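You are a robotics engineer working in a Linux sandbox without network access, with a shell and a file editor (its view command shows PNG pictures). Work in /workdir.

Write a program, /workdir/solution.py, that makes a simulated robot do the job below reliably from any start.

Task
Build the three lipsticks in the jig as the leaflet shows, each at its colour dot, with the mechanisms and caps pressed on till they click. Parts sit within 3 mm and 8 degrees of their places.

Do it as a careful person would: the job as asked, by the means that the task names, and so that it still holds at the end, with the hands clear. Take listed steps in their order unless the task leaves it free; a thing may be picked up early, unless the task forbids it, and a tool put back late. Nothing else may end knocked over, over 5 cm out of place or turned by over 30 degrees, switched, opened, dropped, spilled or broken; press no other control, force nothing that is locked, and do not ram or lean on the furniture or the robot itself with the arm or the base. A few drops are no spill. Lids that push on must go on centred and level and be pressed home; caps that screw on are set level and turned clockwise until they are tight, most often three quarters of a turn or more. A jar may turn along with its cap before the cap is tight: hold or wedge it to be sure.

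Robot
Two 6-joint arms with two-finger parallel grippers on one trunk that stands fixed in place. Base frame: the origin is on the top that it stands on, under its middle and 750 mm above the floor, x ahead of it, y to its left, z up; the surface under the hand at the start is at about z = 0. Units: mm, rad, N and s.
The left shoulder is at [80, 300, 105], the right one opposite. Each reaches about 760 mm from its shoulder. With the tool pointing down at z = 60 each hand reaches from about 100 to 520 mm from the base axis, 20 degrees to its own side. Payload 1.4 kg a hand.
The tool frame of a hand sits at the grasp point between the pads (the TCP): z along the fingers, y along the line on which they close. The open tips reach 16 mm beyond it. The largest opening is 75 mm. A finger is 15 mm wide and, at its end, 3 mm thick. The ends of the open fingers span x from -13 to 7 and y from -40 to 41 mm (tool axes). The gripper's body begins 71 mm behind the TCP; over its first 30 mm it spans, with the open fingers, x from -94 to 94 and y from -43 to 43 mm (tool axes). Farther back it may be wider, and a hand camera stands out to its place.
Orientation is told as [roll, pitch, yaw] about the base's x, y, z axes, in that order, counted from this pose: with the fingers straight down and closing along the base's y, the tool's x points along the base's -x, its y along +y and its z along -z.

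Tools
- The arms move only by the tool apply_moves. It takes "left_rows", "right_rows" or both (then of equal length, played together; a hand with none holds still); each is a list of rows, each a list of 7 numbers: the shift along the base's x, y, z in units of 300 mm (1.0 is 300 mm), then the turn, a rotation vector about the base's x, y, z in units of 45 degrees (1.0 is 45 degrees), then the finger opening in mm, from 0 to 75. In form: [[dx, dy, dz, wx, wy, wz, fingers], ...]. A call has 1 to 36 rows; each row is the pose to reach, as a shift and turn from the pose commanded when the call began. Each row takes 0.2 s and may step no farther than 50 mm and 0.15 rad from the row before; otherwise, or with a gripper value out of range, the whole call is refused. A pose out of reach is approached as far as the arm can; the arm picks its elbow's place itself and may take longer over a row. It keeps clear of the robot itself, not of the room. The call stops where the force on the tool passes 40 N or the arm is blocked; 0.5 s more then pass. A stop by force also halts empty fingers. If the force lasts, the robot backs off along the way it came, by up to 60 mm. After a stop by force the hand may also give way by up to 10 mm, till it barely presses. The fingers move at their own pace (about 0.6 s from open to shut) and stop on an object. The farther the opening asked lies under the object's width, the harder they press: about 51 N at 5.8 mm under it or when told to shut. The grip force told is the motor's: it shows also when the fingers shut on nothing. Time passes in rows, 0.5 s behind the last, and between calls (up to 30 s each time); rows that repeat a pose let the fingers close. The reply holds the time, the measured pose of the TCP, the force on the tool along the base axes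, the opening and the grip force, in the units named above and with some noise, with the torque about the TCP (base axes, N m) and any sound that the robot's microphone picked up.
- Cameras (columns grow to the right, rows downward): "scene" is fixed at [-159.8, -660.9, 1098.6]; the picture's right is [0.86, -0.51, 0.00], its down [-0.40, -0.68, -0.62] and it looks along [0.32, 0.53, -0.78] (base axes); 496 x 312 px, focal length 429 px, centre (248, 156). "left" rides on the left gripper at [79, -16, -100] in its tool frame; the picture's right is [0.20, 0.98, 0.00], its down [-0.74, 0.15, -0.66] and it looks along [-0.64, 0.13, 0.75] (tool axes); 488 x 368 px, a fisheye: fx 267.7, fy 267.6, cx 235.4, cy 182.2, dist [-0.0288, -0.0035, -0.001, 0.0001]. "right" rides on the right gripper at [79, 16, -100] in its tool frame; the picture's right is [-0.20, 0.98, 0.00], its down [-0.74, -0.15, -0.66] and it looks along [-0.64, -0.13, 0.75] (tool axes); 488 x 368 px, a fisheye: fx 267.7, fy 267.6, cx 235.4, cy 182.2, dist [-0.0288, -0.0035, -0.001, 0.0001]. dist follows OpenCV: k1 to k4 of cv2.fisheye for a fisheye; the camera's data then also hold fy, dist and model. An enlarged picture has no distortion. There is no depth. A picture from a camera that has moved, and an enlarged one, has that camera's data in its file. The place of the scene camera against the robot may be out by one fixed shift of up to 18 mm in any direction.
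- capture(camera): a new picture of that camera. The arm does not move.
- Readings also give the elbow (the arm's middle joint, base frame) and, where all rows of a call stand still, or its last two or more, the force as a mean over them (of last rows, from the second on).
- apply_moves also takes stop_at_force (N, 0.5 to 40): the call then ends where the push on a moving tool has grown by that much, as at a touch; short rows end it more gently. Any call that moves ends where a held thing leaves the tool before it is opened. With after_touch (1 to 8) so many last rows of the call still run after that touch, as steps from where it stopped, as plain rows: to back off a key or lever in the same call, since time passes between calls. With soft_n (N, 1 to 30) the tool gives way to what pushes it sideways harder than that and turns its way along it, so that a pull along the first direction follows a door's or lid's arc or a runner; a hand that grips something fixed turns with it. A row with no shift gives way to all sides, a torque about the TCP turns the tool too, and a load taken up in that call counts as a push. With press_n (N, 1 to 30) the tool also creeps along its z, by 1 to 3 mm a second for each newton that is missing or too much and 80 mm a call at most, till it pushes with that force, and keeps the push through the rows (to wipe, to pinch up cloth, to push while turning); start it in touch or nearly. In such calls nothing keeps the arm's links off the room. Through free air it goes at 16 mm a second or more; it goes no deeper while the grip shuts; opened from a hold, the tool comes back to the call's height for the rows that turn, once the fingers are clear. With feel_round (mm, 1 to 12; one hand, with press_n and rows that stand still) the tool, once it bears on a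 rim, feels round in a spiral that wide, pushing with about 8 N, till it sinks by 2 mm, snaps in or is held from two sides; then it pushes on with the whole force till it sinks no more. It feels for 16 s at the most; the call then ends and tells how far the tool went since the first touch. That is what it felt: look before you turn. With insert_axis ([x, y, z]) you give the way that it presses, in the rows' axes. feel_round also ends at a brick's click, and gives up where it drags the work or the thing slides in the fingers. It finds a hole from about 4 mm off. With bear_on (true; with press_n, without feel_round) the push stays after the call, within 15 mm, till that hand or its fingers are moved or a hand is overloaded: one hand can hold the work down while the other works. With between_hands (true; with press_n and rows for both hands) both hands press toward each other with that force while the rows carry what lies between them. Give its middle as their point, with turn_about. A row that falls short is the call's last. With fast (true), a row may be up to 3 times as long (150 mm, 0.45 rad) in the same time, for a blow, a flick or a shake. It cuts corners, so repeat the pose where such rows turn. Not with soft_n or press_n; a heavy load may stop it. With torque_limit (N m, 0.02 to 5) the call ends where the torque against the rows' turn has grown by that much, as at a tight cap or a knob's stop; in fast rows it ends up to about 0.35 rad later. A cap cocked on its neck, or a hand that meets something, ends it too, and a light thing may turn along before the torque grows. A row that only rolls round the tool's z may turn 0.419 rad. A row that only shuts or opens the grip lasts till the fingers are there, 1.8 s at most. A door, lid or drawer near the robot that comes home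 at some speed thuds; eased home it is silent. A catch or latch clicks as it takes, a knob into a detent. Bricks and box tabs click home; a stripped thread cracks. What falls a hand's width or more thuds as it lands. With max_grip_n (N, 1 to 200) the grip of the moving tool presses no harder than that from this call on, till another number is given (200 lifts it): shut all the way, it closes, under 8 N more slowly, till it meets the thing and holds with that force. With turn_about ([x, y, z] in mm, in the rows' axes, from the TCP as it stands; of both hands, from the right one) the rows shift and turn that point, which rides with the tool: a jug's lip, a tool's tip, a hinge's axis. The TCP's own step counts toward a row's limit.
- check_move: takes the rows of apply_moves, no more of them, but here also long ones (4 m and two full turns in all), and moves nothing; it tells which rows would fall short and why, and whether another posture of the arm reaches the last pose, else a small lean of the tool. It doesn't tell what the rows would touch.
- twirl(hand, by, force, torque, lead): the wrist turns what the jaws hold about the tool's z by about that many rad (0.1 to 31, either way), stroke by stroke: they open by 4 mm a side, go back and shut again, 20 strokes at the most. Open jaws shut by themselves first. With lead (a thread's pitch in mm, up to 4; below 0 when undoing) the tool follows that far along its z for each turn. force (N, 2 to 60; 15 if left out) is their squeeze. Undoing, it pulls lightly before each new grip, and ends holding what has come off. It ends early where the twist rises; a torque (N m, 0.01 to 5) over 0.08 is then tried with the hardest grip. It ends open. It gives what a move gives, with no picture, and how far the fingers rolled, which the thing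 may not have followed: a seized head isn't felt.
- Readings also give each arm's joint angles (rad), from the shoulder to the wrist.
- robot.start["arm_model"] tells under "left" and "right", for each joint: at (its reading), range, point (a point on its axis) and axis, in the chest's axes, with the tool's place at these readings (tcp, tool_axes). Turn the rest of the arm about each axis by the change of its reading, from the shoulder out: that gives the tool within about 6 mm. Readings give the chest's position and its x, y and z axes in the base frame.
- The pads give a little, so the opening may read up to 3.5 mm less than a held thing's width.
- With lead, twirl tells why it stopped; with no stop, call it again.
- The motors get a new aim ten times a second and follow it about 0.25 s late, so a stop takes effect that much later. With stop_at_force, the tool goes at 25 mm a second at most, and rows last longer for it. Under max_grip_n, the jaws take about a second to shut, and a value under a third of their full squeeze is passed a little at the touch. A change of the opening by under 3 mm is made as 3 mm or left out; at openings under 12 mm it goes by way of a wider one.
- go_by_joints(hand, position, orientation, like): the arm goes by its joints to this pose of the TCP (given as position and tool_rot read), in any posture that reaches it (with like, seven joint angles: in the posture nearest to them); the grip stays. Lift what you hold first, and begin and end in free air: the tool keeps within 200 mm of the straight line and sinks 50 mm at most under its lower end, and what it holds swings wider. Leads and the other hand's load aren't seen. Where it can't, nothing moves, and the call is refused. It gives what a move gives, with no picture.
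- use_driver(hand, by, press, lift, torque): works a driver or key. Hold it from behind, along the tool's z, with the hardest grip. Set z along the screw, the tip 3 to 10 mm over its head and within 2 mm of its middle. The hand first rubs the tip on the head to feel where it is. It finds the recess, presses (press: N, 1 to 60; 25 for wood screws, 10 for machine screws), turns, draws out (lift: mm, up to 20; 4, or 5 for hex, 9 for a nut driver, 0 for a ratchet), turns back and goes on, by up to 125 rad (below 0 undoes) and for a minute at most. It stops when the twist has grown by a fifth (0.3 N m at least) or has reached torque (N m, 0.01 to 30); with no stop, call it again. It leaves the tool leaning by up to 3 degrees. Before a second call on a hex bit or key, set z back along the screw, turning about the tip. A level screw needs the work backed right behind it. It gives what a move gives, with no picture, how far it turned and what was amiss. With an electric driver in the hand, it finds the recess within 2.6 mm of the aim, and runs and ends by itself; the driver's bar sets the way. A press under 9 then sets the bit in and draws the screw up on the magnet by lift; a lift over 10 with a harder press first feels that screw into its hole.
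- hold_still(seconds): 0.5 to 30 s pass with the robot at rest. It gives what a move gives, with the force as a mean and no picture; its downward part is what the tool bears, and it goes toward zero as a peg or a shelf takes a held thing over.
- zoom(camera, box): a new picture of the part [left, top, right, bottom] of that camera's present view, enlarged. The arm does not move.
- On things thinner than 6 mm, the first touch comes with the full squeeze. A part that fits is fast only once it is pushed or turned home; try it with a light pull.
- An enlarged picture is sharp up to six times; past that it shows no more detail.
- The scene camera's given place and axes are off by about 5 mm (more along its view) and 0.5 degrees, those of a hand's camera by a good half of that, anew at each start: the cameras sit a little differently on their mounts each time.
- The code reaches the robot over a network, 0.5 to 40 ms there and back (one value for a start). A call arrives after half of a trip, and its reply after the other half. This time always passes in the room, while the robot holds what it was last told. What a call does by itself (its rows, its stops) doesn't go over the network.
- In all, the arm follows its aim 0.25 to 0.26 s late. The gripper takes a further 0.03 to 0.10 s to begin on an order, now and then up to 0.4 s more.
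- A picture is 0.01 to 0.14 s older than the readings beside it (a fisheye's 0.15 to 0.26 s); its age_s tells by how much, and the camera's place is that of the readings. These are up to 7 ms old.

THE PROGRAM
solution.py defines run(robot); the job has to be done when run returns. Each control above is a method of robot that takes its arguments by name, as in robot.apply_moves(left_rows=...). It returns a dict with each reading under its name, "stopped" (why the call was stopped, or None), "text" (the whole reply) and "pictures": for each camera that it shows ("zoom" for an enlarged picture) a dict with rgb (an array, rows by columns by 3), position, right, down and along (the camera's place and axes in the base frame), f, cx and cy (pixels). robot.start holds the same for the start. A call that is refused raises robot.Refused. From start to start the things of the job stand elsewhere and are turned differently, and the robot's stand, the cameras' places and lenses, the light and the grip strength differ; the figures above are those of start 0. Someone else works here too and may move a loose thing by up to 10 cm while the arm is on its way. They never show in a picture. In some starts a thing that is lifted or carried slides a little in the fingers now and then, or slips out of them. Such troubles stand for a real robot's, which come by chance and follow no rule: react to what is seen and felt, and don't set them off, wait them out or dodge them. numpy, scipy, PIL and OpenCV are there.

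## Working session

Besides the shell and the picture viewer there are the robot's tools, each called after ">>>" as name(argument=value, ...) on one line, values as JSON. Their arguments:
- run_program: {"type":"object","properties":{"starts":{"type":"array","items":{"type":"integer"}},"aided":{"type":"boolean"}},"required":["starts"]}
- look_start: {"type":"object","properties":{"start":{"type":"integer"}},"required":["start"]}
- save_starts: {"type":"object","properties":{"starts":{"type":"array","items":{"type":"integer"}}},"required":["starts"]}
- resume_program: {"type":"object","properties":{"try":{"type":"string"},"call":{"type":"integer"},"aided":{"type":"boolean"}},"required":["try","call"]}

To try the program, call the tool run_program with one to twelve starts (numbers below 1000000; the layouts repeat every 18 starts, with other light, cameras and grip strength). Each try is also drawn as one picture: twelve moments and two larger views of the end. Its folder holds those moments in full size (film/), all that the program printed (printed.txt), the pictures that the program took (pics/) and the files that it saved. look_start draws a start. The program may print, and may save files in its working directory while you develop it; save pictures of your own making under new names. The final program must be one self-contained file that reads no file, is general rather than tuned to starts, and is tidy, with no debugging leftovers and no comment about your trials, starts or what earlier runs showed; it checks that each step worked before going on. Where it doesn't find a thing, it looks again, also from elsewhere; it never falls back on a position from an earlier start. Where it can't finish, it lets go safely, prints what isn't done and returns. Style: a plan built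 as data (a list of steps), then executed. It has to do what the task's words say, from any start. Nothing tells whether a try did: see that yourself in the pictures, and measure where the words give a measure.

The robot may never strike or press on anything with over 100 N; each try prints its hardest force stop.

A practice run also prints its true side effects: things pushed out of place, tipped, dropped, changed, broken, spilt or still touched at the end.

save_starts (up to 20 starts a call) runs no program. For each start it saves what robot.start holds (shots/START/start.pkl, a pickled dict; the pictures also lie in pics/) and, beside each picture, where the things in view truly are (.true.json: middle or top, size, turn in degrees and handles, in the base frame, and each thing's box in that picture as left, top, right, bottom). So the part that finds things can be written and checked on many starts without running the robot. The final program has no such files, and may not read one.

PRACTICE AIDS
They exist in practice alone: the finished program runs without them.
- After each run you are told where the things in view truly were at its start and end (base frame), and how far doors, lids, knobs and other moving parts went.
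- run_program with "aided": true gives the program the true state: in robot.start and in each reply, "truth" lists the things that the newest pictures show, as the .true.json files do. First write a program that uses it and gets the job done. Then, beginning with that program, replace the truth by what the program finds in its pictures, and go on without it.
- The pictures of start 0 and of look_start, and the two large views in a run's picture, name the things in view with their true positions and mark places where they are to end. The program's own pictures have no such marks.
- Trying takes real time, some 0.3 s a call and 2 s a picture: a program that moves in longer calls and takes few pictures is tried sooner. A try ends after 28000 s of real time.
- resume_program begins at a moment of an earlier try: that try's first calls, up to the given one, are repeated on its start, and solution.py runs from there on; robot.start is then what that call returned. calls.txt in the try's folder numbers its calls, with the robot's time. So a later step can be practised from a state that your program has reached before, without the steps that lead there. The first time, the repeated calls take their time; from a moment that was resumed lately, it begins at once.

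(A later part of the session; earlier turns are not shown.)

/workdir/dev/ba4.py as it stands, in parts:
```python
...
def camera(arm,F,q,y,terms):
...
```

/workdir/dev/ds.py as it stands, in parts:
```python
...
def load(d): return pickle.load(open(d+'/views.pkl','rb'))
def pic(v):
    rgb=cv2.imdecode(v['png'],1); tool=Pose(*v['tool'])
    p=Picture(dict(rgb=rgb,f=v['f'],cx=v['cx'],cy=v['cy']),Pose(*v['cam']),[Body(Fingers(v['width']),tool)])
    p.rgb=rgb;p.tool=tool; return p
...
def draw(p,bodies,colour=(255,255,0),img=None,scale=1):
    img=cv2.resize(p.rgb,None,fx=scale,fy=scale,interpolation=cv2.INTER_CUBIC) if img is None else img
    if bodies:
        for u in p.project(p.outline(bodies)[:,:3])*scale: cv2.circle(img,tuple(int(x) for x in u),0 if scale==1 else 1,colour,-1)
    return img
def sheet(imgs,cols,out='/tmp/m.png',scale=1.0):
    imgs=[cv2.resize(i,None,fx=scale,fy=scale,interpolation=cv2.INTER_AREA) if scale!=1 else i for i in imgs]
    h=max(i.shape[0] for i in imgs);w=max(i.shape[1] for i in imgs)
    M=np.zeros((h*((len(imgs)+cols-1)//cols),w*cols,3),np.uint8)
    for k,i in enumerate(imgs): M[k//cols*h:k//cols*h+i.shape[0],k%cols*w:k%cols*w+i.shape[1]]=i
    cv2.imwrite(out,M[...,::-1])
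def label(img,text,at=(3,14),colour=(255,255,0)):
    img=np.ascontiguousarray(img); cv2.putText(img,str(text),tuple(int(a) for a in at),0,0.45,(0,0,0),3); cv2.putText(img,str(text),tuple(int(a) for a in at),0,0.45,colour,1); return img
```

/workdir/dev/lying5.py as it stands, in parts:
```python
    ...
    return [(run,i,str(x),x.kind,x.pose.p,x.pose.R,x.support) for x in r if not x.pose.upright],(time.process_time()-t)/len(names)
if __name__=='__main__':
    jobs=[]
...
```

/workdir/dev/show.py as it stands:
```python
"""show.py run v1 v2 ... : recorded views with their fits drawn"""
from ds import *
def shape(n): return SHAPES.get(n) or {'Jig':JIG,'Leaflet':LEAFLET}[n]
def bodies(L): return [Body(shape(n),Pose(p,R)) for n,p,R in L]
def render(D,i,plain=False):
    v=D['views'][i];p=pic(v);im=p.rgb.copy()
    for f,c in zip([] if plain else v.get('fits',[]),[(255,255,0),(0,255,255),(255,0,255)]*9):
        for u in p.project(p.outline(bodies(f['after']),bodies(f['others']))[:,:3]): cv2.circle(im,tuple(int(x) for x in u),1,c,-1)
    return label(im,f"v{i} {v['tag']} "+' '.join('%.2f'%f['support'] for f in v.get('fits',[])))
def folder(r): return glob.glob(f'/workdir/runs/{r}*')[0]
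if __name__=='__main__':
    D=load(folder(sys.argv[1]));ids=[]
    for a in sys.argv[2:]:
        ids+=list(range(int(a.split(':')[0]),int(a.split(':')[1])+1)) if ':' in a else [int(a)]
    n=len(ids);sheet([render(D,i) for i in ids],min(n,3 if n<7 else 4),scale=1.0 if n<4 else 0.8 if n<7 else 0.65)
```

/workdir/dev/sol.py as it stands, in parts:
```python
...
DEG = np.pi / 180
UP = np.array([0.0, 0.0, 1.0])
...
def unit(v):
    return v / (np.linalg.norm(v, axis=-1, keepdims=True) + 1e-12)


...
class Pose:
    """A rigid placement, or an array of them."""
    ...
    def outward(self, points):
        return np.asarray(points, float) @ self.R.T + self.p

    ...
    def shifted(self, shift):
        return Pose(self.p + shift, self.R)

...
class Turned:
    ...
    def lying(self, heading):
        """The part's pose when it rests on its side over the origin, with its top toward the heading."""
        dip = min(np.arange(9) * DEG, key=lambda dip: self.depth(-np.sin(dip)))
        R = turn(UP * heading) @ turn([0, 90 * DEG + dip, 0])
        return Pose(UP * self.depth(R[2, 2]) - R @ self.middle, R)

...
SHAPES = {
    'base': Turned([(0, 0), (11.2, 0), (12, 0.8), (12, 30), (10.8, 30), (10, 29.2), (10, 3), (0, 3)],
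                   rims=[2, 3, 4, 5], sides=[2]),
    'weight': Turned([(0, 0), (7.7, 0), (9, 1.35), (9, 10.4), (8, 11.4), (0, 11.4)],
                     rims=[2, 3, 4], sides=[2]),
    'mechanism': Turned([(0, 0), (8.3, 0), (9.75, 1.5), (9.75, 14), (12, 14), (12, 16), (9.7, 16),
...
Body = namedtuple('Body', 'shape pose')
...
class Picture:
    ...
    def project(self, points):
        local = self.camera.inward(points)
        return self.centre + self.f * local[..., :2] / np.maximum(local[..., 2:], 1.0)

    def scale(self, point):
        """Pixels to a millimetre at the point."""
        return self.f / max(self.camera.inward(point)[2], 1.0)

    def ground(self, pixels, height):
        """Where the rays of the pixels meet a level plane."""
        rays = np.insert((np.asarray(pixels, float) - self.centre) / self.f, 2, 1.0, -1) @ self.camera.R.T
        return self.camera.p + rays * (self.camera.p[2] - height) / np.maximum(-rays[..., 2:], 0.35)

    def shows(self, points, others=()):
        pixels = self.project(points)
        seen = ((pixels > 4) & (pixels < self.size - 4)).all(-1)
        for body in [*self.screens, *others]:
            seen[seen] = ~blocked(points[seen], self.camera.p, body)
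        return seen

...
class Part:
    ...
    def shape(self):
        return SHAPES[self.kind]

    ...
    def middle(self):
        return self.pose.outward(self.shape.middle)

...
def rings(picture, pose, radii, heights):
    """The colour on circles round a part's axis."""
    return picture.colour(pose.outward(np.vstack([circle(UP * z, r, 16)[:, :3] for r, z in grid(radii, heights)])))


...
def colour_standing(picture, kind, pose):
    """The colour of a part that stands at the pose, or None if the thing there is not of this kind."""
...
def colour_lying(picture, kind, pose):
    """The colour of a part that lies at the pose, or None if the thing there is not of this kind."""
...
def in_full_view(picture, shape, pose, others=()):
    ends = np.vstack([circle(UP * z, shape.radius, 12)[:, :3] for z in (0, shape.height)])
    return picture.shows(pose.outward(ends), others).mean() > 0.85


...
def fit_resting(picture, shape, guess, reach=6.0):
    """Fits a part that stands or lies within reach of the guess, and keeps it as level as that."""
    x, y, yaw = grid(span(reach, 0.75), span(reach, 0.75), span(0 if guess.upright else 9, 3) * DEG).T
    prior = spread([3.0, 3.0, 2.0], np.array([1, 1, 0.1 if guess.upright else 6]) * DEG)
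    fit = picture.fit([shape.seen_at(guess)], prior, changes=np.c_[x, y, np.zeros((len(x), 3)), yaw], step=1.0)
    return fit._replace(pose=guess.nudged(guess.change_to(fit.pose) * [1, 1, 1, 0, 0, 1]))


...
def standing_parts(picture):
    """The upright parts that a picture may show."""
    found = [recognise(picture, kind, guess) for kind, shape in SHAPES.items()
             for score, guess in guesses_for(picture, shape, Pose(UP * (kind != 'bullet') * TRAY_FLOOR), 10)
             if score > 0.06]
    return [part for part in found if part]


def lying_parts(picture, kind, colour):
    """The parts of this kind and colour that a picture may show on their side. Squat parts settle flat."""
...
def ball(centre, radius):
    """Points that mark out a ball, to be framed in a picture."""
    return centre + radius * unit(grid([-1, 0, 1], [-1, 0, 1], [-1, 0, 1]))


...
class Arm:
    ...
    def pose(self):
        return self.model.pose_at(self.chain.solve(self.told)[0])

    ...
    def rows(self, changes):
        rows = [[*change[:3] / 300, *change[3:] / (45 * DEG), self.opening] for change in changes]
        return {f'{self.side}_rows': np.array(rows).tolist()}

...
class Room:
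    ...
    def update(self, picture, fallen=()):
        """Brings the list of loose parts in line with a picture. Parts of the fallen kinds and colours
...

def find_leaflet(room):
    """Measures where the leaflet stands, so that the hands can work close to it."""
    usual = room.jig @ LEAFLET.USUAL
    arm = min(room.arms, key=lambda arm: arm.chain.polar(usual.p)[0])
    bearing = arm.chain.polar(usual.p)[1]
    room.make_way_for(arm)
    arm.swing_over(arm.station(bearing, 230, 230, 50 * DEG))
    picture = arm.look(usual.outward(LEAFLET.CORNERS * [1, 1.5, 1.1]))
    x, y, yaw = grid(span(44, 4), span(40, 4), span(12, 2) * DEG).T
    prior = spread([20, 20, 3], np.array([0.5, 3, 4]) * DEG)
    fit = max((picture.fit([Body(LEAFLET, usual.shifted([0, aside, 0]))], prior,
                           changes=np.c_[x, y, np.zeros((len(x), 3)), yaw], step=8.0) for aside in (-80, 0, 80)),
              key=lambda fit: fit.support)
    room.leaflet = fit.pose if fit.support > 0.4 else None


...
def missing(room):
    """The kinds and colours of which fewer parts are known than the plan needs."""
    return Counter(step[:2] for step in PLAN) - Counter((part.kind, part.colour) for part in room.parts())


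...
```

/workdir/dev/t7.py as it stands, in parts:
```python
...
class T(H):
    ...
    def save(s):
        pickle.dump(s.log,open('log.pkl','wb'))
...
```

```bash
cd /workdir; for s in 110 111 112; do echo == $s; grep "STEP\|PICK\|DROPPED\|SETBACK" runs/035_start$s/log.txt | grep -v "still not\|between the fingers" | cut -c1-120 | awk '/STEP/{s=$0;next} {print}' | awk '{k=$0; if ($1=="PICK" && $0 !~ /tilt (-?90|4[05]|5[05])/ ) next; print}' | head -42; done
```

```text
== 110
  SETBACK the teal base is not under the fingers call 251
  PICK teal base [237. 194.  14.] left tilt 90 swing 79 cost 22.4 call 260
  SETBACK there is no longer room for the hand round the teal base call 264
DROPPED teal base low [242. 201.  69.]
DROPPED weight mid [ 297. -220.  140.]
  SETBACK the weight is nowhere to be seen call 743
  SETBACK the weight is nowhere to be seen call 918
DROPPED mechanism low [ 368. -237.   88.]
DROPPED pink bullet low [414. -47.  68.]
  PICK pink bullet [420. -61.  12.] right tilt -90 swing 18 cost 25.4 call 1048
  SETBACK the right arm stays 9 mm short of its goal call 1058
  PICK pink bullet [418. -63.   8.] right tilt -90 swing 18 cost 25.1 call 1072
  SETBACK the right arm stays 11 mm short of its goal call 1081
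  PICK pink bullet [418. -62.   8.] right tilt -90 swing 19 cost 25.1 call 1095
  SETBACK the right arm stays 9 mm short of its goal call 1104
  PICK pink bullet [422. -59.  12.] right tilt -90 swing 18 cost 25.6 call 1115
  SETBACK the right arm stays 9 mm short of its goal call 1127
  PICK pink bullet [417. -63.   9.] right tilt -90 swing 18 cost 25.1 call 1141
  SETBACK the right arm stays 9 mm short of its goal call 1150
  PICK pink bullet [421. -60.  11.] right tilt -90 swing 18 cost 25.5 call 1159
  SETBACK the right arm stays 9 mm short of its goal call 1171
  PICK pink bullet [415. -64.   8.] right tilt -90 swing 19 cost 24.9 call 1185
  SETBACK the right arm stays 9 mm short of its goal call 1194
  PICK pink bullet [422. -63.  10.] right tilt -90 swing 20 cost 25.4 call 1203
  SETBACK the pink bullet is not where it was seen call 1208
  SETBACK the pink bullet is not where it was seen call 1213
  PICK pink bullet [420. -62.   7.] right tilt -90 swing 19 cost 25.2 call 1217
  SETBACK the right arm stays 9 mm short of its goal call 1226
  PICK pink bullet [425. -63.   9.] right tilt -90 swing 24 cost 25.8 call 1237
  PICK pink bullet [209. -83.   6.] right tilt -90 swing -106 cost 27.0 call 1267
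  PICK pink bullet [ 215. -160.    6.] right tilt -90 swing -48 cost 24.7 call 1294
  PICK pink bullet [209. -84.   6.] left tilt -90 swing 26 cost 25.2 call 1323
  SETBACK the pink bullet sits in the fingers so that it cannot be put in its place call 1335
  SETBACK the pink bullet sits in the fingers so that it cannot be put in its place call 1336
  SETBACK the pink bullet sits in the fingers so that it cannot be put in its place call 1337
  SETBACK there is no free spot for the pink bullet call 1338
  SETBACK there is no free spot for the pink bullet call 1338
  SETBACK there is no free spot for the pink bullet call 1338
  SETBACK the pink bullet sits in the fingers so that it cannot be put in its place call 1338
  SETBACK the pink bullet sits in the fingers so that it cannot be put in its place call 1339
  SETBACK the pink bullet sits in the fingers so that it cannot be put in its place call 1340
  SETBACK there is no free spot for the pink bullet call 1341
== 111
DROPPED teal base low [279. 437.  69.]
  PICK teal base [271. 428.  13.] left tilt -90 swing 17 cost 24.1 call 201
  PICK teal base [205. 428.  12.] left tilt 45 swing 85 cost 5.9 call 228
DROPPED weight mid [253. -70. 139.]
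  SETBACK the weight is nowhere to be seen call 653
  SETBACK the weight is nowhere to be seen call 810
DROPPED mechanism low [ 386. -257.   89.]
DROPPED pink bullet low [341. 104.  70.]
  PICK pink bullet [346. 107.  11.] left tilt -90 swing 30 cost 24.5 call 951
  PICK pink bullet [213. 122.   6.] left tilt -90 swing 101 cost 26.6 call 978
  SETBACK the pink bullet is not where it was seen call 981
  PICK pink bullet [213. 111.   9.] left tilt 55 swing -80 cost 9.3 call 985
  SETBACK the pink bullet does not go home call 1013
  SETBACK the pink bullet does not go home call 1032
  SETBACK the pink bullet does not go home call 1051
  PICK pink bullet [178. 155.   6.] left tilt 50 swing 85 cost 7.2 call 1065
  SETBACK the left arm stays 9 mm short of its goal call 1075
  PICK pink bullet [177. 154.   6.] left tilt -90 swing -92 cost 26.0 call 1084
  PICK pink bullet [156. 138.   6.] left tilt -90 swing 67 cost 25.0 call 1117
  PICK pink bullet [213. 120.   6.] right tilt -90 swing -27 cost 25.7 call 1143
  SETBACK the pink bullet is not where it was seen call 1147
  PICK pink bullet [200. 124.   6.] left tilt 55 swing -66 cost 8.4 call 1154
  SETBACK the seat does not show as it should call 1173
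  SETBACK the seat does not show as it should call 1183
  SETBACK the seat does not show as it should call 1193
  PICK pink bullet [180. 155.   6.] left tilt 50 swing 85 cost 7.2 call 1208
  SETBACK the left arm stays 10 mm short of its goal call 1217
  PICK pink bullet [176. 156.   7.] left tilt 50 swing 87 cost 7.1 call 1226
  SETBACK the left arm stays 10 mm short of its goal call 1236
DROPPED collar jig [277.  84. 118.]
== 112
DROPPED teal base low [216. 280.  70.]
  SETBACK the teal base is not where it was seen call 162
DROPPED weight mid [ 285. -193.  138.]
  SETBACK the fingers did not close on the weight call 285
DROPPED mechanism low [ 372. -321.   89.]
  SETBACK neither arm can get at the mechanism call 421
  SETBACK neither arm can get at the mechanism call 428
DROPPED pink bullet low [ 235. -114.   71.]
DROPPED collar jig [280. -71. 119.]
DROPPED red cap low [333. 165.  68.]
```

```bash
cd /workdir && awk '/STEP 2 /,/STEP 3 /' runs/035_start110/log.txt | cut -c1-170 | head -50
```

```text
STEP 2 Step(kind='base', colour='teal', dot='teal') at call 244
  #245 l x4 ask [ 0.72  0.88 59.88] got [ 1.53 -2.24 65.73] F [ 0.4  1.2 -0.2] w 42.1   
  PICK teal base [189. 197.   3.] left tilt 15 swing -43 cost 0.6 call 246
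  #248 l x3 ask [-15.53  13.04 -51.82] got [-15.7   15.42 -52.  ] F [-0.3 -0.2  1.2] w 42.1   
  #250 l x5 ask [ -0.52  -2.51 -30.94] got [  1.59  -1.5  -31.85] F [-0.2 -0.5  0.1] w 42.1 {'stop_at_force': 15}  
    v81 grip base sup 0.10 n 200 px/mm 8.7 moved [-7.99 -9.17 -0.75] [ 0.3  -0.38  0.  ] sd [0.11 0.27 0.26]
  SETBACK the teal base is not under the fingers call 251
  #254 l x3 ask [-2.23 23.03 28.1 ] got [-2.12 20.1  28.58] F [ 0.2 -0.6  0.1] w 42.1   
  PICK teal base [237. 194.  14.] left tilt 90 swing 79 cost 22.4 call 260
  #263 l x3 ask [ -1.41   1.11 -56.7 ] got [  0.32  -0.56 -57.03] F [0.1 0.9 1.9] w 42.1   
  SETBACK there is no longer room for the hand round the teal base call 264
  #265 l x4 ask [ 0.79  0.06 57.96] got [-3.19  0.07 59.3 ] F [ 1.1 -0.6  0.8] w 42.1   
  PICK teal base [243. 200.   2.] left tilt 15 swing -22 cost 0.3 call 266
  #267 l x17 ask [-5.49 -3.63 -2.45] got [-3.65 -3.21 -1.33] F [ 0.6 -0.7  0.2] w 42.1   
  #268 l x3 ask [ -3.39  -0.97 -52.44] got [ -3.2   -0.57 -49.77] F [ 0.  -0.8  0.6] w 42.1   
  #270 l x5 ask [  2.05  -2.98 -33.46] got [  1.68  -3.44 -34.87] F [-0.2 -0.8  0.4] w 42.1 {'stop_at_force': 15}  
    v85 grip base sup 0.84 n 236 px/mm 9.0 moved [-0.63 -0.14  0.86] [ 0.03 -0.19 -0.  ] sd [0.07 0.06 0.08]
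  #272 l x3 ask [ -0.02   0.36 -18.2 ] got [  0.12   1.31 -19.67] F [-0.1 -0.3  0. ] w 42.1 {'stop_at_force': 15}  
  #273 l x2 ask [ 0.13 -0.65  1.6 ] got [-0.28  0.3  -0.27] F [-0.2  0.3 -0.1] w 42.1 {'stop_at_force': 15}  
  #274 l x2 ask [ 0.34 -0.86  1.89] got [ 0.57 -0.5   1.49] F [-0.3  0.1 -1. ] w 42.1 {'stop_at_force': 15}  
    v86 grip base sup 0.80 n 235 px/mm 9.1 moved [ 0.2  -0.54  0.34] [-0.15 -0.22 -0.  ] sd [0.08 0.07 0.07]
  #276 l x3 ask [0. 0. 0.] got [ 0.3  -0.6   0.49] F [ 0.8 -0.4 -0.3] w 23.0   
  #277 l x2 ask [ 0.24  0.05 15.06] got [-0.86  0.99 14.71] F [-0.2  0.4 -0.5] w 23.0   
    v87 measure_load base sup 0.55 n 186 px/mm 9.3 moved [-1.42  1.39  1.52] [-0.74 -1.16 -0.  ] sd [0.08 0.07 0.1 ]
    v87 measure_load base sup 0.84 n 187 px/mm 9.1 moved [-0.18  0.39 -0.56] [ 0.03 -0.21  0.  ] sd [0.06 0.06 0.06]
  SETBACK the teal base is still not in its place call 278
DROPPED teal base low [242. 201.  69.]
  SETBACK the teal base is not between the fingers call 280
  SETBACK the teal base is not between the fingers call 281
  #283 l x6 ask [10.95  0.   19.96] got [12.79 -1.79 24.32] F [-0.6  1.5 -0.2] w 41.6   
  PICK teal base [255. 195.   2.] left tilt 15 swing -43 cost 0.7 call 285
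  #286 l x9 ask [  1.5   -0.48 -21.17] got [  1.98   1.14 -21.45] F [ 0.4 -0.7  0.8] w 41.6   
  #287 l x3 ask [ -1.7   -0.82 -52.37] got [ -0.51   0.26 -53.63] F [1.  0.3 0.4] w 41.6   
  #289 l x4 ask [ -1.17  -2.55 -29.23] got [ -3.64  -1.25 -26.89] F [ 0.3 -0.5  1.1] w 41.6 {'stop_at_force': 15}  
  #290 l x2 ask [ 2.04 -0.87 -2.32] got [ 1.75 -1.2  -2.96] F [0.4 0.6 0.4] w 41.6 {'stop_at_force': 15}  
    v90 grip base sup 0.86 n 236 px/mm 9.0 moved [-0.91 -0.77  0.88] [-0.01 -0.15 -0.  ] sd [0.05 0.08 0.08]
  #292 l x3 ask [ -0.04  -0.83 -19.04] got [  2.42  -2.39 -17.67] F [-0.5  0.1  0.6] w 41.6 {'stop_at_force': 15}  
  #293 l x2 ask [-1.51  1.11 -1.25] got [-0.57  0.3  -1.49] F [-0.5 -0.3  0.3] w 41.6 {'stop_at_force': 15}  
  #294 l x2 ask [-1.08  0.9   0.25] got [-0.79  0.5  -0.6 ] F [ 0.5 -0.9 -0.3] w 41.6 {'stop_at_force': 15}  
  #295 l x2 ask [-0.52  0.55  0.85] got [-0.72  0.5   1.19] F [-0.1 -0.7  0.1] w 41.6 {'stop_at_force': 15}  
    v91 grip base sup 0.83 n 237 px/mm 9.1 moved [ 0.31  0.13 -0.01] [ 0.04 -0.18  0.  ] sd [0.05 0.08 0.06]
  #297 l x3 ask [0. 0. 0.] got [ 0.18  0.3  -0.01] F [0.4 0.  0.3] w 22.8   
  #298 l x2 ask [ 0.24  0.05 15.06] got [-1.02  0.58 13.23] F [-0.3 -0.2 -0.6] w 22.8   
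    v92 measure_load base sup 0.84 n 187 px/mm 9.1 moved [ 0.04 -0.08 -0.12] [-0.05  0.07  0.  ] sd [0.05 0.07 0.06]
    v92 measure_load base sup 0.84 n 187 px/mm 9.1 moved [ 0.04 -0.08 -0.12] [-0.05  0.07  0.  ] sd [0.05 0.07 0.06]
  SETBACK the teal base is still not in its place call 299
    v93 measure_load base sup 0.87 n 187 px/mm 9.1 moved [-0.06  0.17  0.17] [-0.04  0.03 -0.  ] sd [0.05 0.06 0.06]
    v93 measure_load base sup 0.87 n 187 px/mm 9.1 moved [-0.06  0.17  0.17] [-0.04  0.03 -0.  ] sd [0.05 0.06 0.06]
    v94 sight_jig Jig sup 0.80 n 393 px/mm 3.0 moved [ 4.17 -2.77 -0.33] [-0.   -0.46  1.12] sd [0.11 0.06 0.17]
  #306 l x2 ask [ 5.68 -3.25 -8.74] got [ 4.81 -2.62 -7.48] F [-1.   1.3 -0.4] w 22.8   
```

```bash
cd /workdir && grep "STEP [012] \|^PARTS\|SETBACK\|PICK" runs/035_start110/log.txt | head -12 | cut -c1-900; for r in runs/032* runs/035*; do echo $r $(grep "STEP 0" $r/log.txt); done; cd dev; python show.py 035_start110 80 81 82 83
```

```text
PARTS red cap [329. 113.   5.] 0.76; red bullet [ 174. -112.    0.] 0.76; black cap [306. 221.   2.] 0.75; teal base [188. 197.   2.] 0.74; pink bullet [423. -46.   2.] 0.74; weight [ 254. -255.    2.] 0.74; mechanism [ 389. -348.    6.] 0.72; mechanism [ 373. -236.    6.] 0.71; mechanism [ 381. -292.    7.] 0.70; teal cap [318. 168.   4.] 0.70; collar [ 313. -246.    5.] 0.70; collar [ 328. -356.    4.] 0.70; purple bullet [ 338. -103.    0.] 0.69; weight [ 262. -311.    2.] 0.65; black base [212.  87.   3.] 0.62; red base [200. 143.   5.] 0.61; weight [ 269. -364.    2.] 0.60; collar [258. 155.   5.] 0.54;
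STEP 0 Step(kind='base', colour='red', dot='red') at call 178
  PICK red base [200. 143.   5.] left tilt 5 swing -2 cost 0.1 call 179
  SETBACK the red base is still not in its place call 189
STEP 1 Step(kind='base', colour='black', dot='black') at call 205
  PICK black base [212.  87.   3.] left tilt 10 swing 5 cost 0.1 call 207
  SETBACK the black base is still not in its place call 219
STEP 2 Step(kind='base', colour='teal', dot='teal') at call 244
  PICK teal base [189. 197.   3.] left tilt 15 swing -43 cost 0.6 call 246
  SETBACK the teal base is not under the fingers call 251
  PICK teal base [237. 194.  14.] left tilt 90 swing 79 cost 22.4 call 260
  SETBACK there is no longer room for the hand round the teal base call 264
runs/032_start13 STEP 0 Step(kind='base', colour='red', dot='red') at call 75
runs/032_start14 STEP 0 Step(kind='base', colour='red', dot='red') at call 72
runs/032_start17 STEP 0 Step(kind='base', colour='red', dot='red') at call 129
runs/035_start110 STEP 0 Step(kind='base', colour='red', dot='red') at call 178
runs/035_start111 STEP 0 Step(kind='base', colour='red', dot='red') at call 121
runs/035_start112 STEP 0 Step(kind='base', colour='red', dot='red') at call 77
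```

View /tmp/m.png

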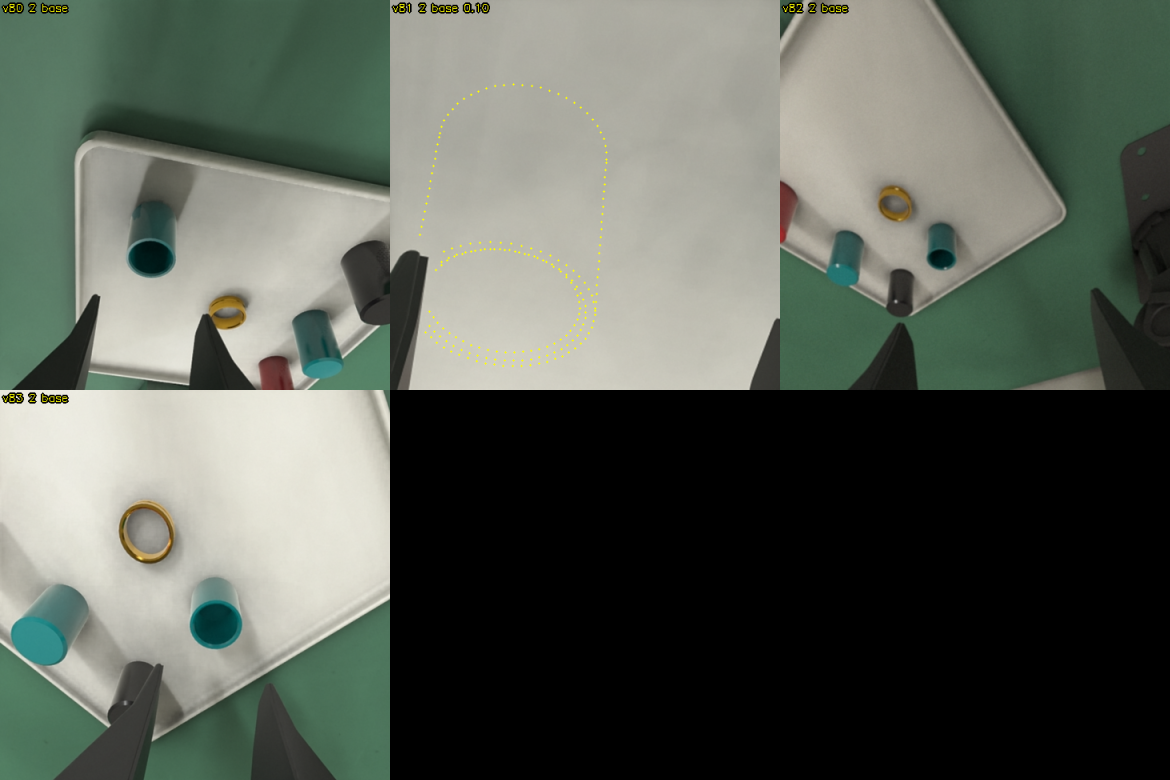

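```bash
cd /workdir/dev && export OMP_NUM_THREADS=1 OPENBLAS_NUM_THREADS=1 && cat > replay_survey.py <<'E'
from ds import *
import sol
class U(pickle.Unpickler):
    def persistent_load(s,k): return None if k=='robot' else getattr(sol,k[6:])
def ck(run,k=0): return U(open(f'{run}/ck{k:02d}.pkl','rb')).load()[0]
def replay(run,verbose=True):
    D=load(run);room=ck(run);final=room.loose;room.loose=[]
    vs=[(i,v) for i,v in enumerate(D['views']) if v['tag']=='prepare']
    k=max(i for i,v in vs if any(f['who']=='find_leaflet' for f in v['fits']))
    out=[]
    for n,(i,v) in enumerate(vs[k+1:]):
        room.update(pic(v))
        if n%15==14 or i==vs[-1][0]: out.append((i,dict(missing(room)),len(room.loose)))
    return run,out,final
if __name__=='__main__':
    from multiprocessing import Pool
    for run,out,final in Pool(2).map(replay,[glob.glob(f'/workdir/runs/{a}')[0] for a in sys.argv[1:]],1): print(run,out)
E
python - <<'E'
from ds import *
D=load('/workdir/runs/035_start110');p=pic(D['views'][82])
for x in standing_parts(p)+lying_parts(p,'base','teal'): print(x,x.middle.round(),x.pose.upright,round(x.support,2))
E
time python replay_survey.py 035_start110 035_start111 032_start17
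```

```text
teal base [244. 203.  18.] True 0.51
collar [258. 160.   8.] True 0.57
teal cap [317. 172.  24.] True 0.48
black cap [308. 228.  22.] True 0.42
teal base [246. 204.  16.] False 0.48
teal base [246. 206.  15.] False 0.51
teal base [246. 204.  16.] False 0.47
teal base [246. 206.  14.] False 0.52
/workdir/runs/035_start110 [(28, {('base', 'red'): 1}, 18), (43, {('base', 'red'): 1}, 18), (58, {}, 18)]
/workdir/runs/035_start111 [(28, {('cap', 'black'): 1}, 18), (43, {}, 18)]
/workdir/runs/032_start17 [(28, {('bullet', 'red'): 1}, 17), (43, {}, 18)]
real	1m38.450s
user	2m53.617s
sys	0m0.986s
```

```bash
cd /workdir/dev && export OMP_NUM_THREADS=1 OPENBLAS_NUM_THREADS=1 && cat > miss1.py <<'E'
from replay_survey import *
crops=[]
for run,name in [('035_start110','red base'),('035_start111','black cap'),('032_start17','red bullet')]:
    run='/workdir/runs/'+run;D=load(run);room=ck(run);part=next(p for p in room.loose if str(p)==name)
    n=0
    for i,v in enumerate(D['views']):
        if v['tag']!='prepare' or i<13: continue
        p=pic(v)
        if not p.shows(part.middle[None])[0] or np.linalg.norm(part.middle-p.camera.p)>400 or n>=6: continue
        n+=1
        res=[]
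        for kind in SHAPES:
            g=Pose(part.pose.p); f=fit_resting(p,SHAPES[kind],g)
            if f.support>0.42 or kind==part.kind: res.append(f'{kind}:{f.support:.2f}:{colour_standing(p,kind,f.pose)}')
        f=fit_resting(p,part.shape,part.pose);sh=part.shape
        print(name,i,int(np.linalg.norm(part.middle-p.camera.p)),in_full_view(p,sh,part.pose),res,'core',rings(p,f.pose,[2,3.5,5],[sh.height]),'rim',rings(p,f.pose,[sh.rim],[sh.height]))
        w=int(p.scale(part.middle)*70);im=cv2.resize(cv2.getRectSubPix(p.rgb,(w,w),tuple(map(float,p.project(part.middle)))),(180,180),interpolation=cv2.INTER_CUBIC)
        crops.append(label(im,f'v{i}'))
    crops+=[np.zeros((180,180,3),np.uint8)]*(6-n)
sheet(crops,6)
E
python miss1.py
```

```text
red base 24 252 True ['base:0.78:None', 'weight:0.55:None', 'cap:0.63:red'] core [0.3  0.19 0.18] rim [0.58 0.23 0.23]
red base 25 294 True ['base:0.60:red', 'cap:0.55:None'] core [0.25 0.01 0.02] rim [0.54 0.25 0.23]
red base 39 251 True ['base:0.80:None', 'weight:0.53:None', 'cap:0.67:None'] core [0.34 0.17 0.17] rim [0.63 0.21 0.21]
red base 40 283 True ['base:0.64:red', 'cap:0.58:None'] core [0.14 0.   0.01] rim [0.49 0.24 0.23]
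red base 57 282 True ['base:0.67:red', 'cap:0.69:None'] core [0.21 0.03 0.04] rim [0.77 0.69 0.69]
black cap 24 331 True ['cap:0.59:black'] core [0.21 0.2  0.19] rim [0.26 0.32 0.27]
black cap 27 334 True ['cap:0.60:black'] core [0.21 0.2  0.19] rim [0.33 0.33 0.3 ]
black cap 28 261 True ['base:0.51:black', 'cap:0.68:None'] core [0.1  0.09 0.1 ] rim [0.22 0.22 0.2 ]
black cap 38 280 True ['cap:0.57:black'] core [0.21 0.21 0.19] rim [0.33 0.33 0.3 ]
black cap 39 348 True ['cap:0.56:black'] core [0.2  0.2  0.19] rim [0.24 0.3  0.25]
black cap 42 266 False ['cap:0.71:None'] core [0. 0. 0.] rim [0. 0. 0.]
red bullet 38 392 True ['bullet:0.73:red'] core [0.34 0.27 0.23] rim [0.39 0.23 0.2 ]
```

View /tmp/m.png

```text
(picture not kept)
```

```bash
cd /workdir/dev && export OMP_NUM_THREADS=1 OPENBLAS_NUM_THREADS=1 && cat > steep.py <<'E'
from replay_survey import *
def work(run):
    D=load(run);room=ck(run);rows=[]
    shells=[p for p in room.loose if p.kind in('base','cap')]
    for i,v in enumerate(D['views']):
        if v['tag']!='prepare' or i<13 or any(f['who']=='find_leaflet' for f in v['fits']): continue
        p=None
        for part in shells:
            cam=Pose(*v['cam'])
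            if np.linalg.norm(part.middle-cam.p)>380: continue
            p=p or pic(v)
            if not in_full_view(p,part.shape,part.pose,[o.body for o in room.loose if o is not part]): continue
            other='cap' if part.kind=='base' else 'base'
            f=fit_resting(p,part.shape,part.pose)
            g=Pose(p.ground(p.project(f.pose.outward(UP*part.shape.height)),4+SHAPES[other].height)-UP*SHAPES[other].height)
            f2=max(fit_resting(p,SHAPES[other],g),fit_resting(p,SHAPES[other],part.pose),key=lambda f:f.support)
            th=np.degrees(np.arccos(unit(p.camera.p-part.top)[2]))
            rows.append((part.kind=='base',th,f.support,f2.support,colour_standing(p,part.kind,f.pose)==part.colour,colour_standing(p,other,f2.pose) is not None))
    return rows
if __name__=='__main__':
    from multiprocessing import Pool
    runs=[r for r in sorted(glob.glob('/workdir/runs/0[23][0259]_start*')) if glob.glob(r+'/ck00.pkl') and r.split('/')[-1][:3] in('029','030','032','035')]
    A=np.array([x for r in Pool(2).map(work,runs,1) for x in r],float);np.save('/tmp/steep.npy',A)
    for lo,hi in [(0,10),(10,15),(15,20),(20,25),(25,30),(30,40),(40,90)]:
        a=A[(A[:,1]>=lo)&(A[:,1]<hi)]
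        ok=(a[:,2]>0.5)&(a[:,4]>0); bad=(a[:,3]>0.5)&(a[:,5]>0)&(~ok|(a[:,3]>a[:,2]))
        print(lo,hi,'n',len(a),'found',ok.sum(),'wrong',bad.sum(),'| geometry only: found',((a[:,2]>0.5)&(a[:,2]>a[:,3])).sum(),'wrong',((a[:,3]>0.5)&(a[:,3]>a[:,2])).sum())
E
time python steep.py
```

```text
0 10 n 13 found 6 wrong 2 | geometry only: found 10 wrong 3
10 15 n 21 found 20 wrong 1 | geometry only: found 17 wrong 4
15 20 n 31 found 27 wrong 1 | geometry only: found 30 wrong 1
20 25 n 43 found 42 wrong 0 | geometry only: found 42 wrong 1
25 30 n 50 found 49 wrong 0 | geometry only: found 47 wrong 3
30 40 n 81 found 81 wrong 0 | geometry only: found 77 wrong 4
40 90 n 119 found 118 wrong 0 | geometry only: found 119 wrong 0
real	0m13.499s
user	0m21.289s
sys	0m2.276s
```

```bash
cd /workdir && awk '/call 985/,/call 1013/' runs/035_start111/log.txt | cut -c1-165 | grep -v "^  #.* x[0-9]* ask.*w 2[0-9]\.\|still not" | tail -32; echo; awk '/call 1065/,/call 1075/' runs/035_start111/log.txt | cut -c1-165;
```

```text
  PICK pink bullet [213. 111.   9.] left tilt 55 swing -80 cost 9.3 call 985
    v289 grip bullet sup 0.63 n 105 px/mm 9.7 moved [0.3  0.23 0.07] [ 0.27 -0.38  0.37] sd [0.03 0.04 0.33]
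    v290 grip bullet sup 0.63 n 104 px/mm 9.6 moved [-0.26 -0.52  0.55] [ 0.69 -0.6  -0.13] sd [0.03 0.04 0.28]
  #993 l x3 ask [0. 0. 0.] got [-0.2   0.39 -0.39] F [0.2 0.1 0.4] w 10.1   
  #994 l x2 ask [ 0.24  0.15 15.04] got [-0.72 -0.34 12.43] F [ 0.8 -0.1 -0.1] w 10.1   
    v291 measure_load bullet sup 0.62 n 74 px/mm 9.7 moved [-0.27  0.28  1.47] [ 1.51 -1.73  0.01] sd [0.03 0.03 0.24]
    v291 measure_load bullet sup 0.62 n 74 px/mm 9.7 moved [-0.27  0.28  1.47] [ 1.51 -1.73  0.01] sd [0.03 0.03 0.24]
  #999 l x2 ask [-0.36 -0.78 -3.35] got [-0.83 -1.73 -3.88] F [-1.2  0.   0.2] w 10.1   
    v292 measure_load bullet sup 0.59 n 75 px/mm 9.7 moved [-0.51  0.13 -0.04] [ 0.7   0.83 -0.  ] sd [0.2  0.15 0.02]
    v292 measure_load bullet sup 0.59 n 75 px/mm 9.7 moved [-0.44  0.07 -0.04] [ 0.64  0.79 -0.  ] sd [0.2  0.15 0.02]
    v293 sight_jig Jig sup 0.60 n 1029 px/mm 1.6 moved [-2.1   0.55  0.73] [ 0.12  0.18 -0.52] sd [0.14 0.14 0.11]
  #1002 l x2 ask [-0.9   1.34 -8.67] got [-1.2   1.31 -8.7 ] F [0.8 0.4 1.7] w 10.1   
  #1003 l x2 ask [ 0.14 -0.01 -5.99] got [ 0.43 -0.24 -6.23] F [-1.1 -0.4  0. ] w 10.1   
    v294 measure_load bullet sup 0.54 n 74 px/mm 5.8 moved [-0.41  0.11 -0.03] [ 0.54  0.76 -0.01] sd [0.25 0.19 0.03]
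    v294 measure_load bullet sup 0.53 n 75 px/mm 5.8 moved [-0.4   0.1  -0.04] [ 0.55  0.73 -0.01] sd [0.26 0.2  0.03]
    v294 fit_stack base sup 0.65 n 159 px/mm 6.3 moved [ 0.16 -0.63 -0.64] [-0.    0.01  0.  ] sd [0.14 0.11 0.04]
  #1005 l x2 ask [-0.13 -0.23 -7.48] got [-0.61 -0.41 -8.33] F [ 0.7 -1.   0.4] w 10.1   
    v295 measure_load bullet sup 0.49 n 74 px/mm 6.6 moved [-0.15 -0.11  0.03] [-0.16 -0.17 -0.  ] sd [0.23 0.17 0.03]
    v295 measure_load bullet sup 0.51 n 74 px/mm 6.6 moved [-0.2  -0.09  0.05] [-0.16 -0.32 -0.  ] sd [0.23 0.17 0.03]
    v295 fit_stack base sup 0.56 n 152 px/mm 7.2 moved [0.1  0.52 0.39] [ 0.03  0.   -0.  ] sd [0.14 0.11 0.03]
  #1007 l x5 ask [ 0.42 -0.16 -9.01] got [ 3.89 -1.5  -2.15] F [0.1 0.  0.9] w 10.1   
  #1008 l x5 ask [-0.02 -0.08 -9.02] got [ 3.32 -2.98 -1.55] F [ 0.6 -0.5  2.3] w 10.1   
  #1009 l x5 ask [-0.02 -0.08 -9.04] got [ 2.5  -2.45 -2.87] F [1.  1.3 2. ] w 10.1   
  #1010 l x5 ask [-0.02 -0.08 -9.05] got [ 3.69 -1.59 -2.64] F [-0.8  1.   5.2] w 10.1   
  #1011 l x5 ask [-0.02 -0.08 -9.07] got [ 2.91 -2.56 -2.66] F [-1.   1.7  4.9] w 10.1   
  #1012 l x12 ask [ 0.06  0.28 30.8 ] got [-13.09   9.64   2.61] F [ 0.7 -0.6  0.7] w 10.1   
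  #1013 l x3 ask [-2.76  1.48 15.14] got [-4.13  3.15  7.88] F [-0.6 -0.4  0. ] w 10.1   
  SETBACK the pink bullet does not go home call 1013

  PICK pink bullet [178. 155.   6.] left tilt 50 swing 85 cost 7.2 call 1065
  #1066 l x4 ask [ 5.59 -0.75 -0.59] got [ 7.84 -1.53  0.97] F [-0.6 -0.2  0. ] w 29.8   
  #1067 l x3 ask [ -2.57   0.98 -58.75] got [ -0.39   0.67 -54.97] F [0.  0.1 0. ] w 29.8   
  #1068 l x2 ask [-0.98  0.13 -3.86] got [-1.32  0.5  -4.89] F [-0.4 -0.3  0.5] w 29.8   
  #1070 l x6 ask [ -0.66  -0.28 -44.36] got [ -0.23  -2.12 -45.62] F [ 1.4  0.4 -0.4] w 29.8 {'stop_at_force': 15}  
    v306 grip bullet sup 0.64 n 105 px/mm 9.6 moved [-0.35  0.2   2.44] [-0.1   0.26  0.34] sd [0.04 0.04 0.24]
  #1072 l x3 ask [ -0.63   2.17 -12.48] got [ 0.52 -0.27 -1.01] F [0.8 2.7 8. ] w 29.8 {'stop_at_force': 15}  
  #1073 l x3 ask [ -0.72   1.73 -11.41] got [ 0.01  0.59 -0.9 ] F [ 2.   2.1 14.6] w 29.8 {'stop_at_force': 15}  
  #1074 l x3 ask [ -0.72   1.31 -10.51] got [ 0.23 -0.3  -0.91] F [ 3.4  3.4 22.7] w 29.6 {'stop_at_force': 15}  
  #1075 l x2 ask [-0.85  1.52 -9.6 ] got [-1.23 -0.1  -0.82] F [ 5.5  5.6 29.1] w 29.4 {'stop_at_force': 15}  
  SETBACK the left arm stays 9 mm short of its goal call 1075
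```

```bash
cd /workdir/dev && export OMP_NUM_THREADS=1 OPENBLAS_NUM_THREADS=1 && cat > lyw.py <<'E'
from ds import *
crops=[];shape=SHAPES['weight']
for run in ['035_start111','035_start110']:
    D=load('/workdir/runs/'+run)
    T=[t for v in D['views'] for t in v['truth'] or [] if 'weight' in t['name'] and 20<t['tilt']<160]
    print(run,{(tuple(t['centre']),t['tilt']) for t in T})
    if not T: continue
    c=np.array(T[-1]['centre']);n=0
    for i,v in enumerate(D['views']):
        if not v['tag'].startswith(('4 ','5 ')) or n>=16 or np.linalg.norm(c-v['cam'][0])>330: continue
        p=pic(v)
        if not p.shows(ball(c,12)).all(): continue
        n+=1
        f=max((fit_resting(p,shape,shape.lying(h).shifted(c*[1,1,0]+[2,0,0]),8) for h in np.arange(12)*15*DEG),key=lambda f:f.support)
        m=f.pose.outward(shape.middle);w=int(p.scale(m)*50)
        im=cv2.resize(cv2.getRectSubPix(draw(p,[Body(shape,f.pose)]),(w,w),tuple(map(float,p.project(m)))),(150,150),interpolation=cv2.INTER_CUBIC)
        crops.append(label(im,f'v{i} {f.support:.2f} {colour_lying(p,"weight",f.pose)!r}'))
sheet(crops,8)
E
python lyw.py
```

```text
035_start111 {((247.0, -60.0, 9.0), 90)}
035_start110 {((271.0, -262.0, 13.0), 90)}
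```

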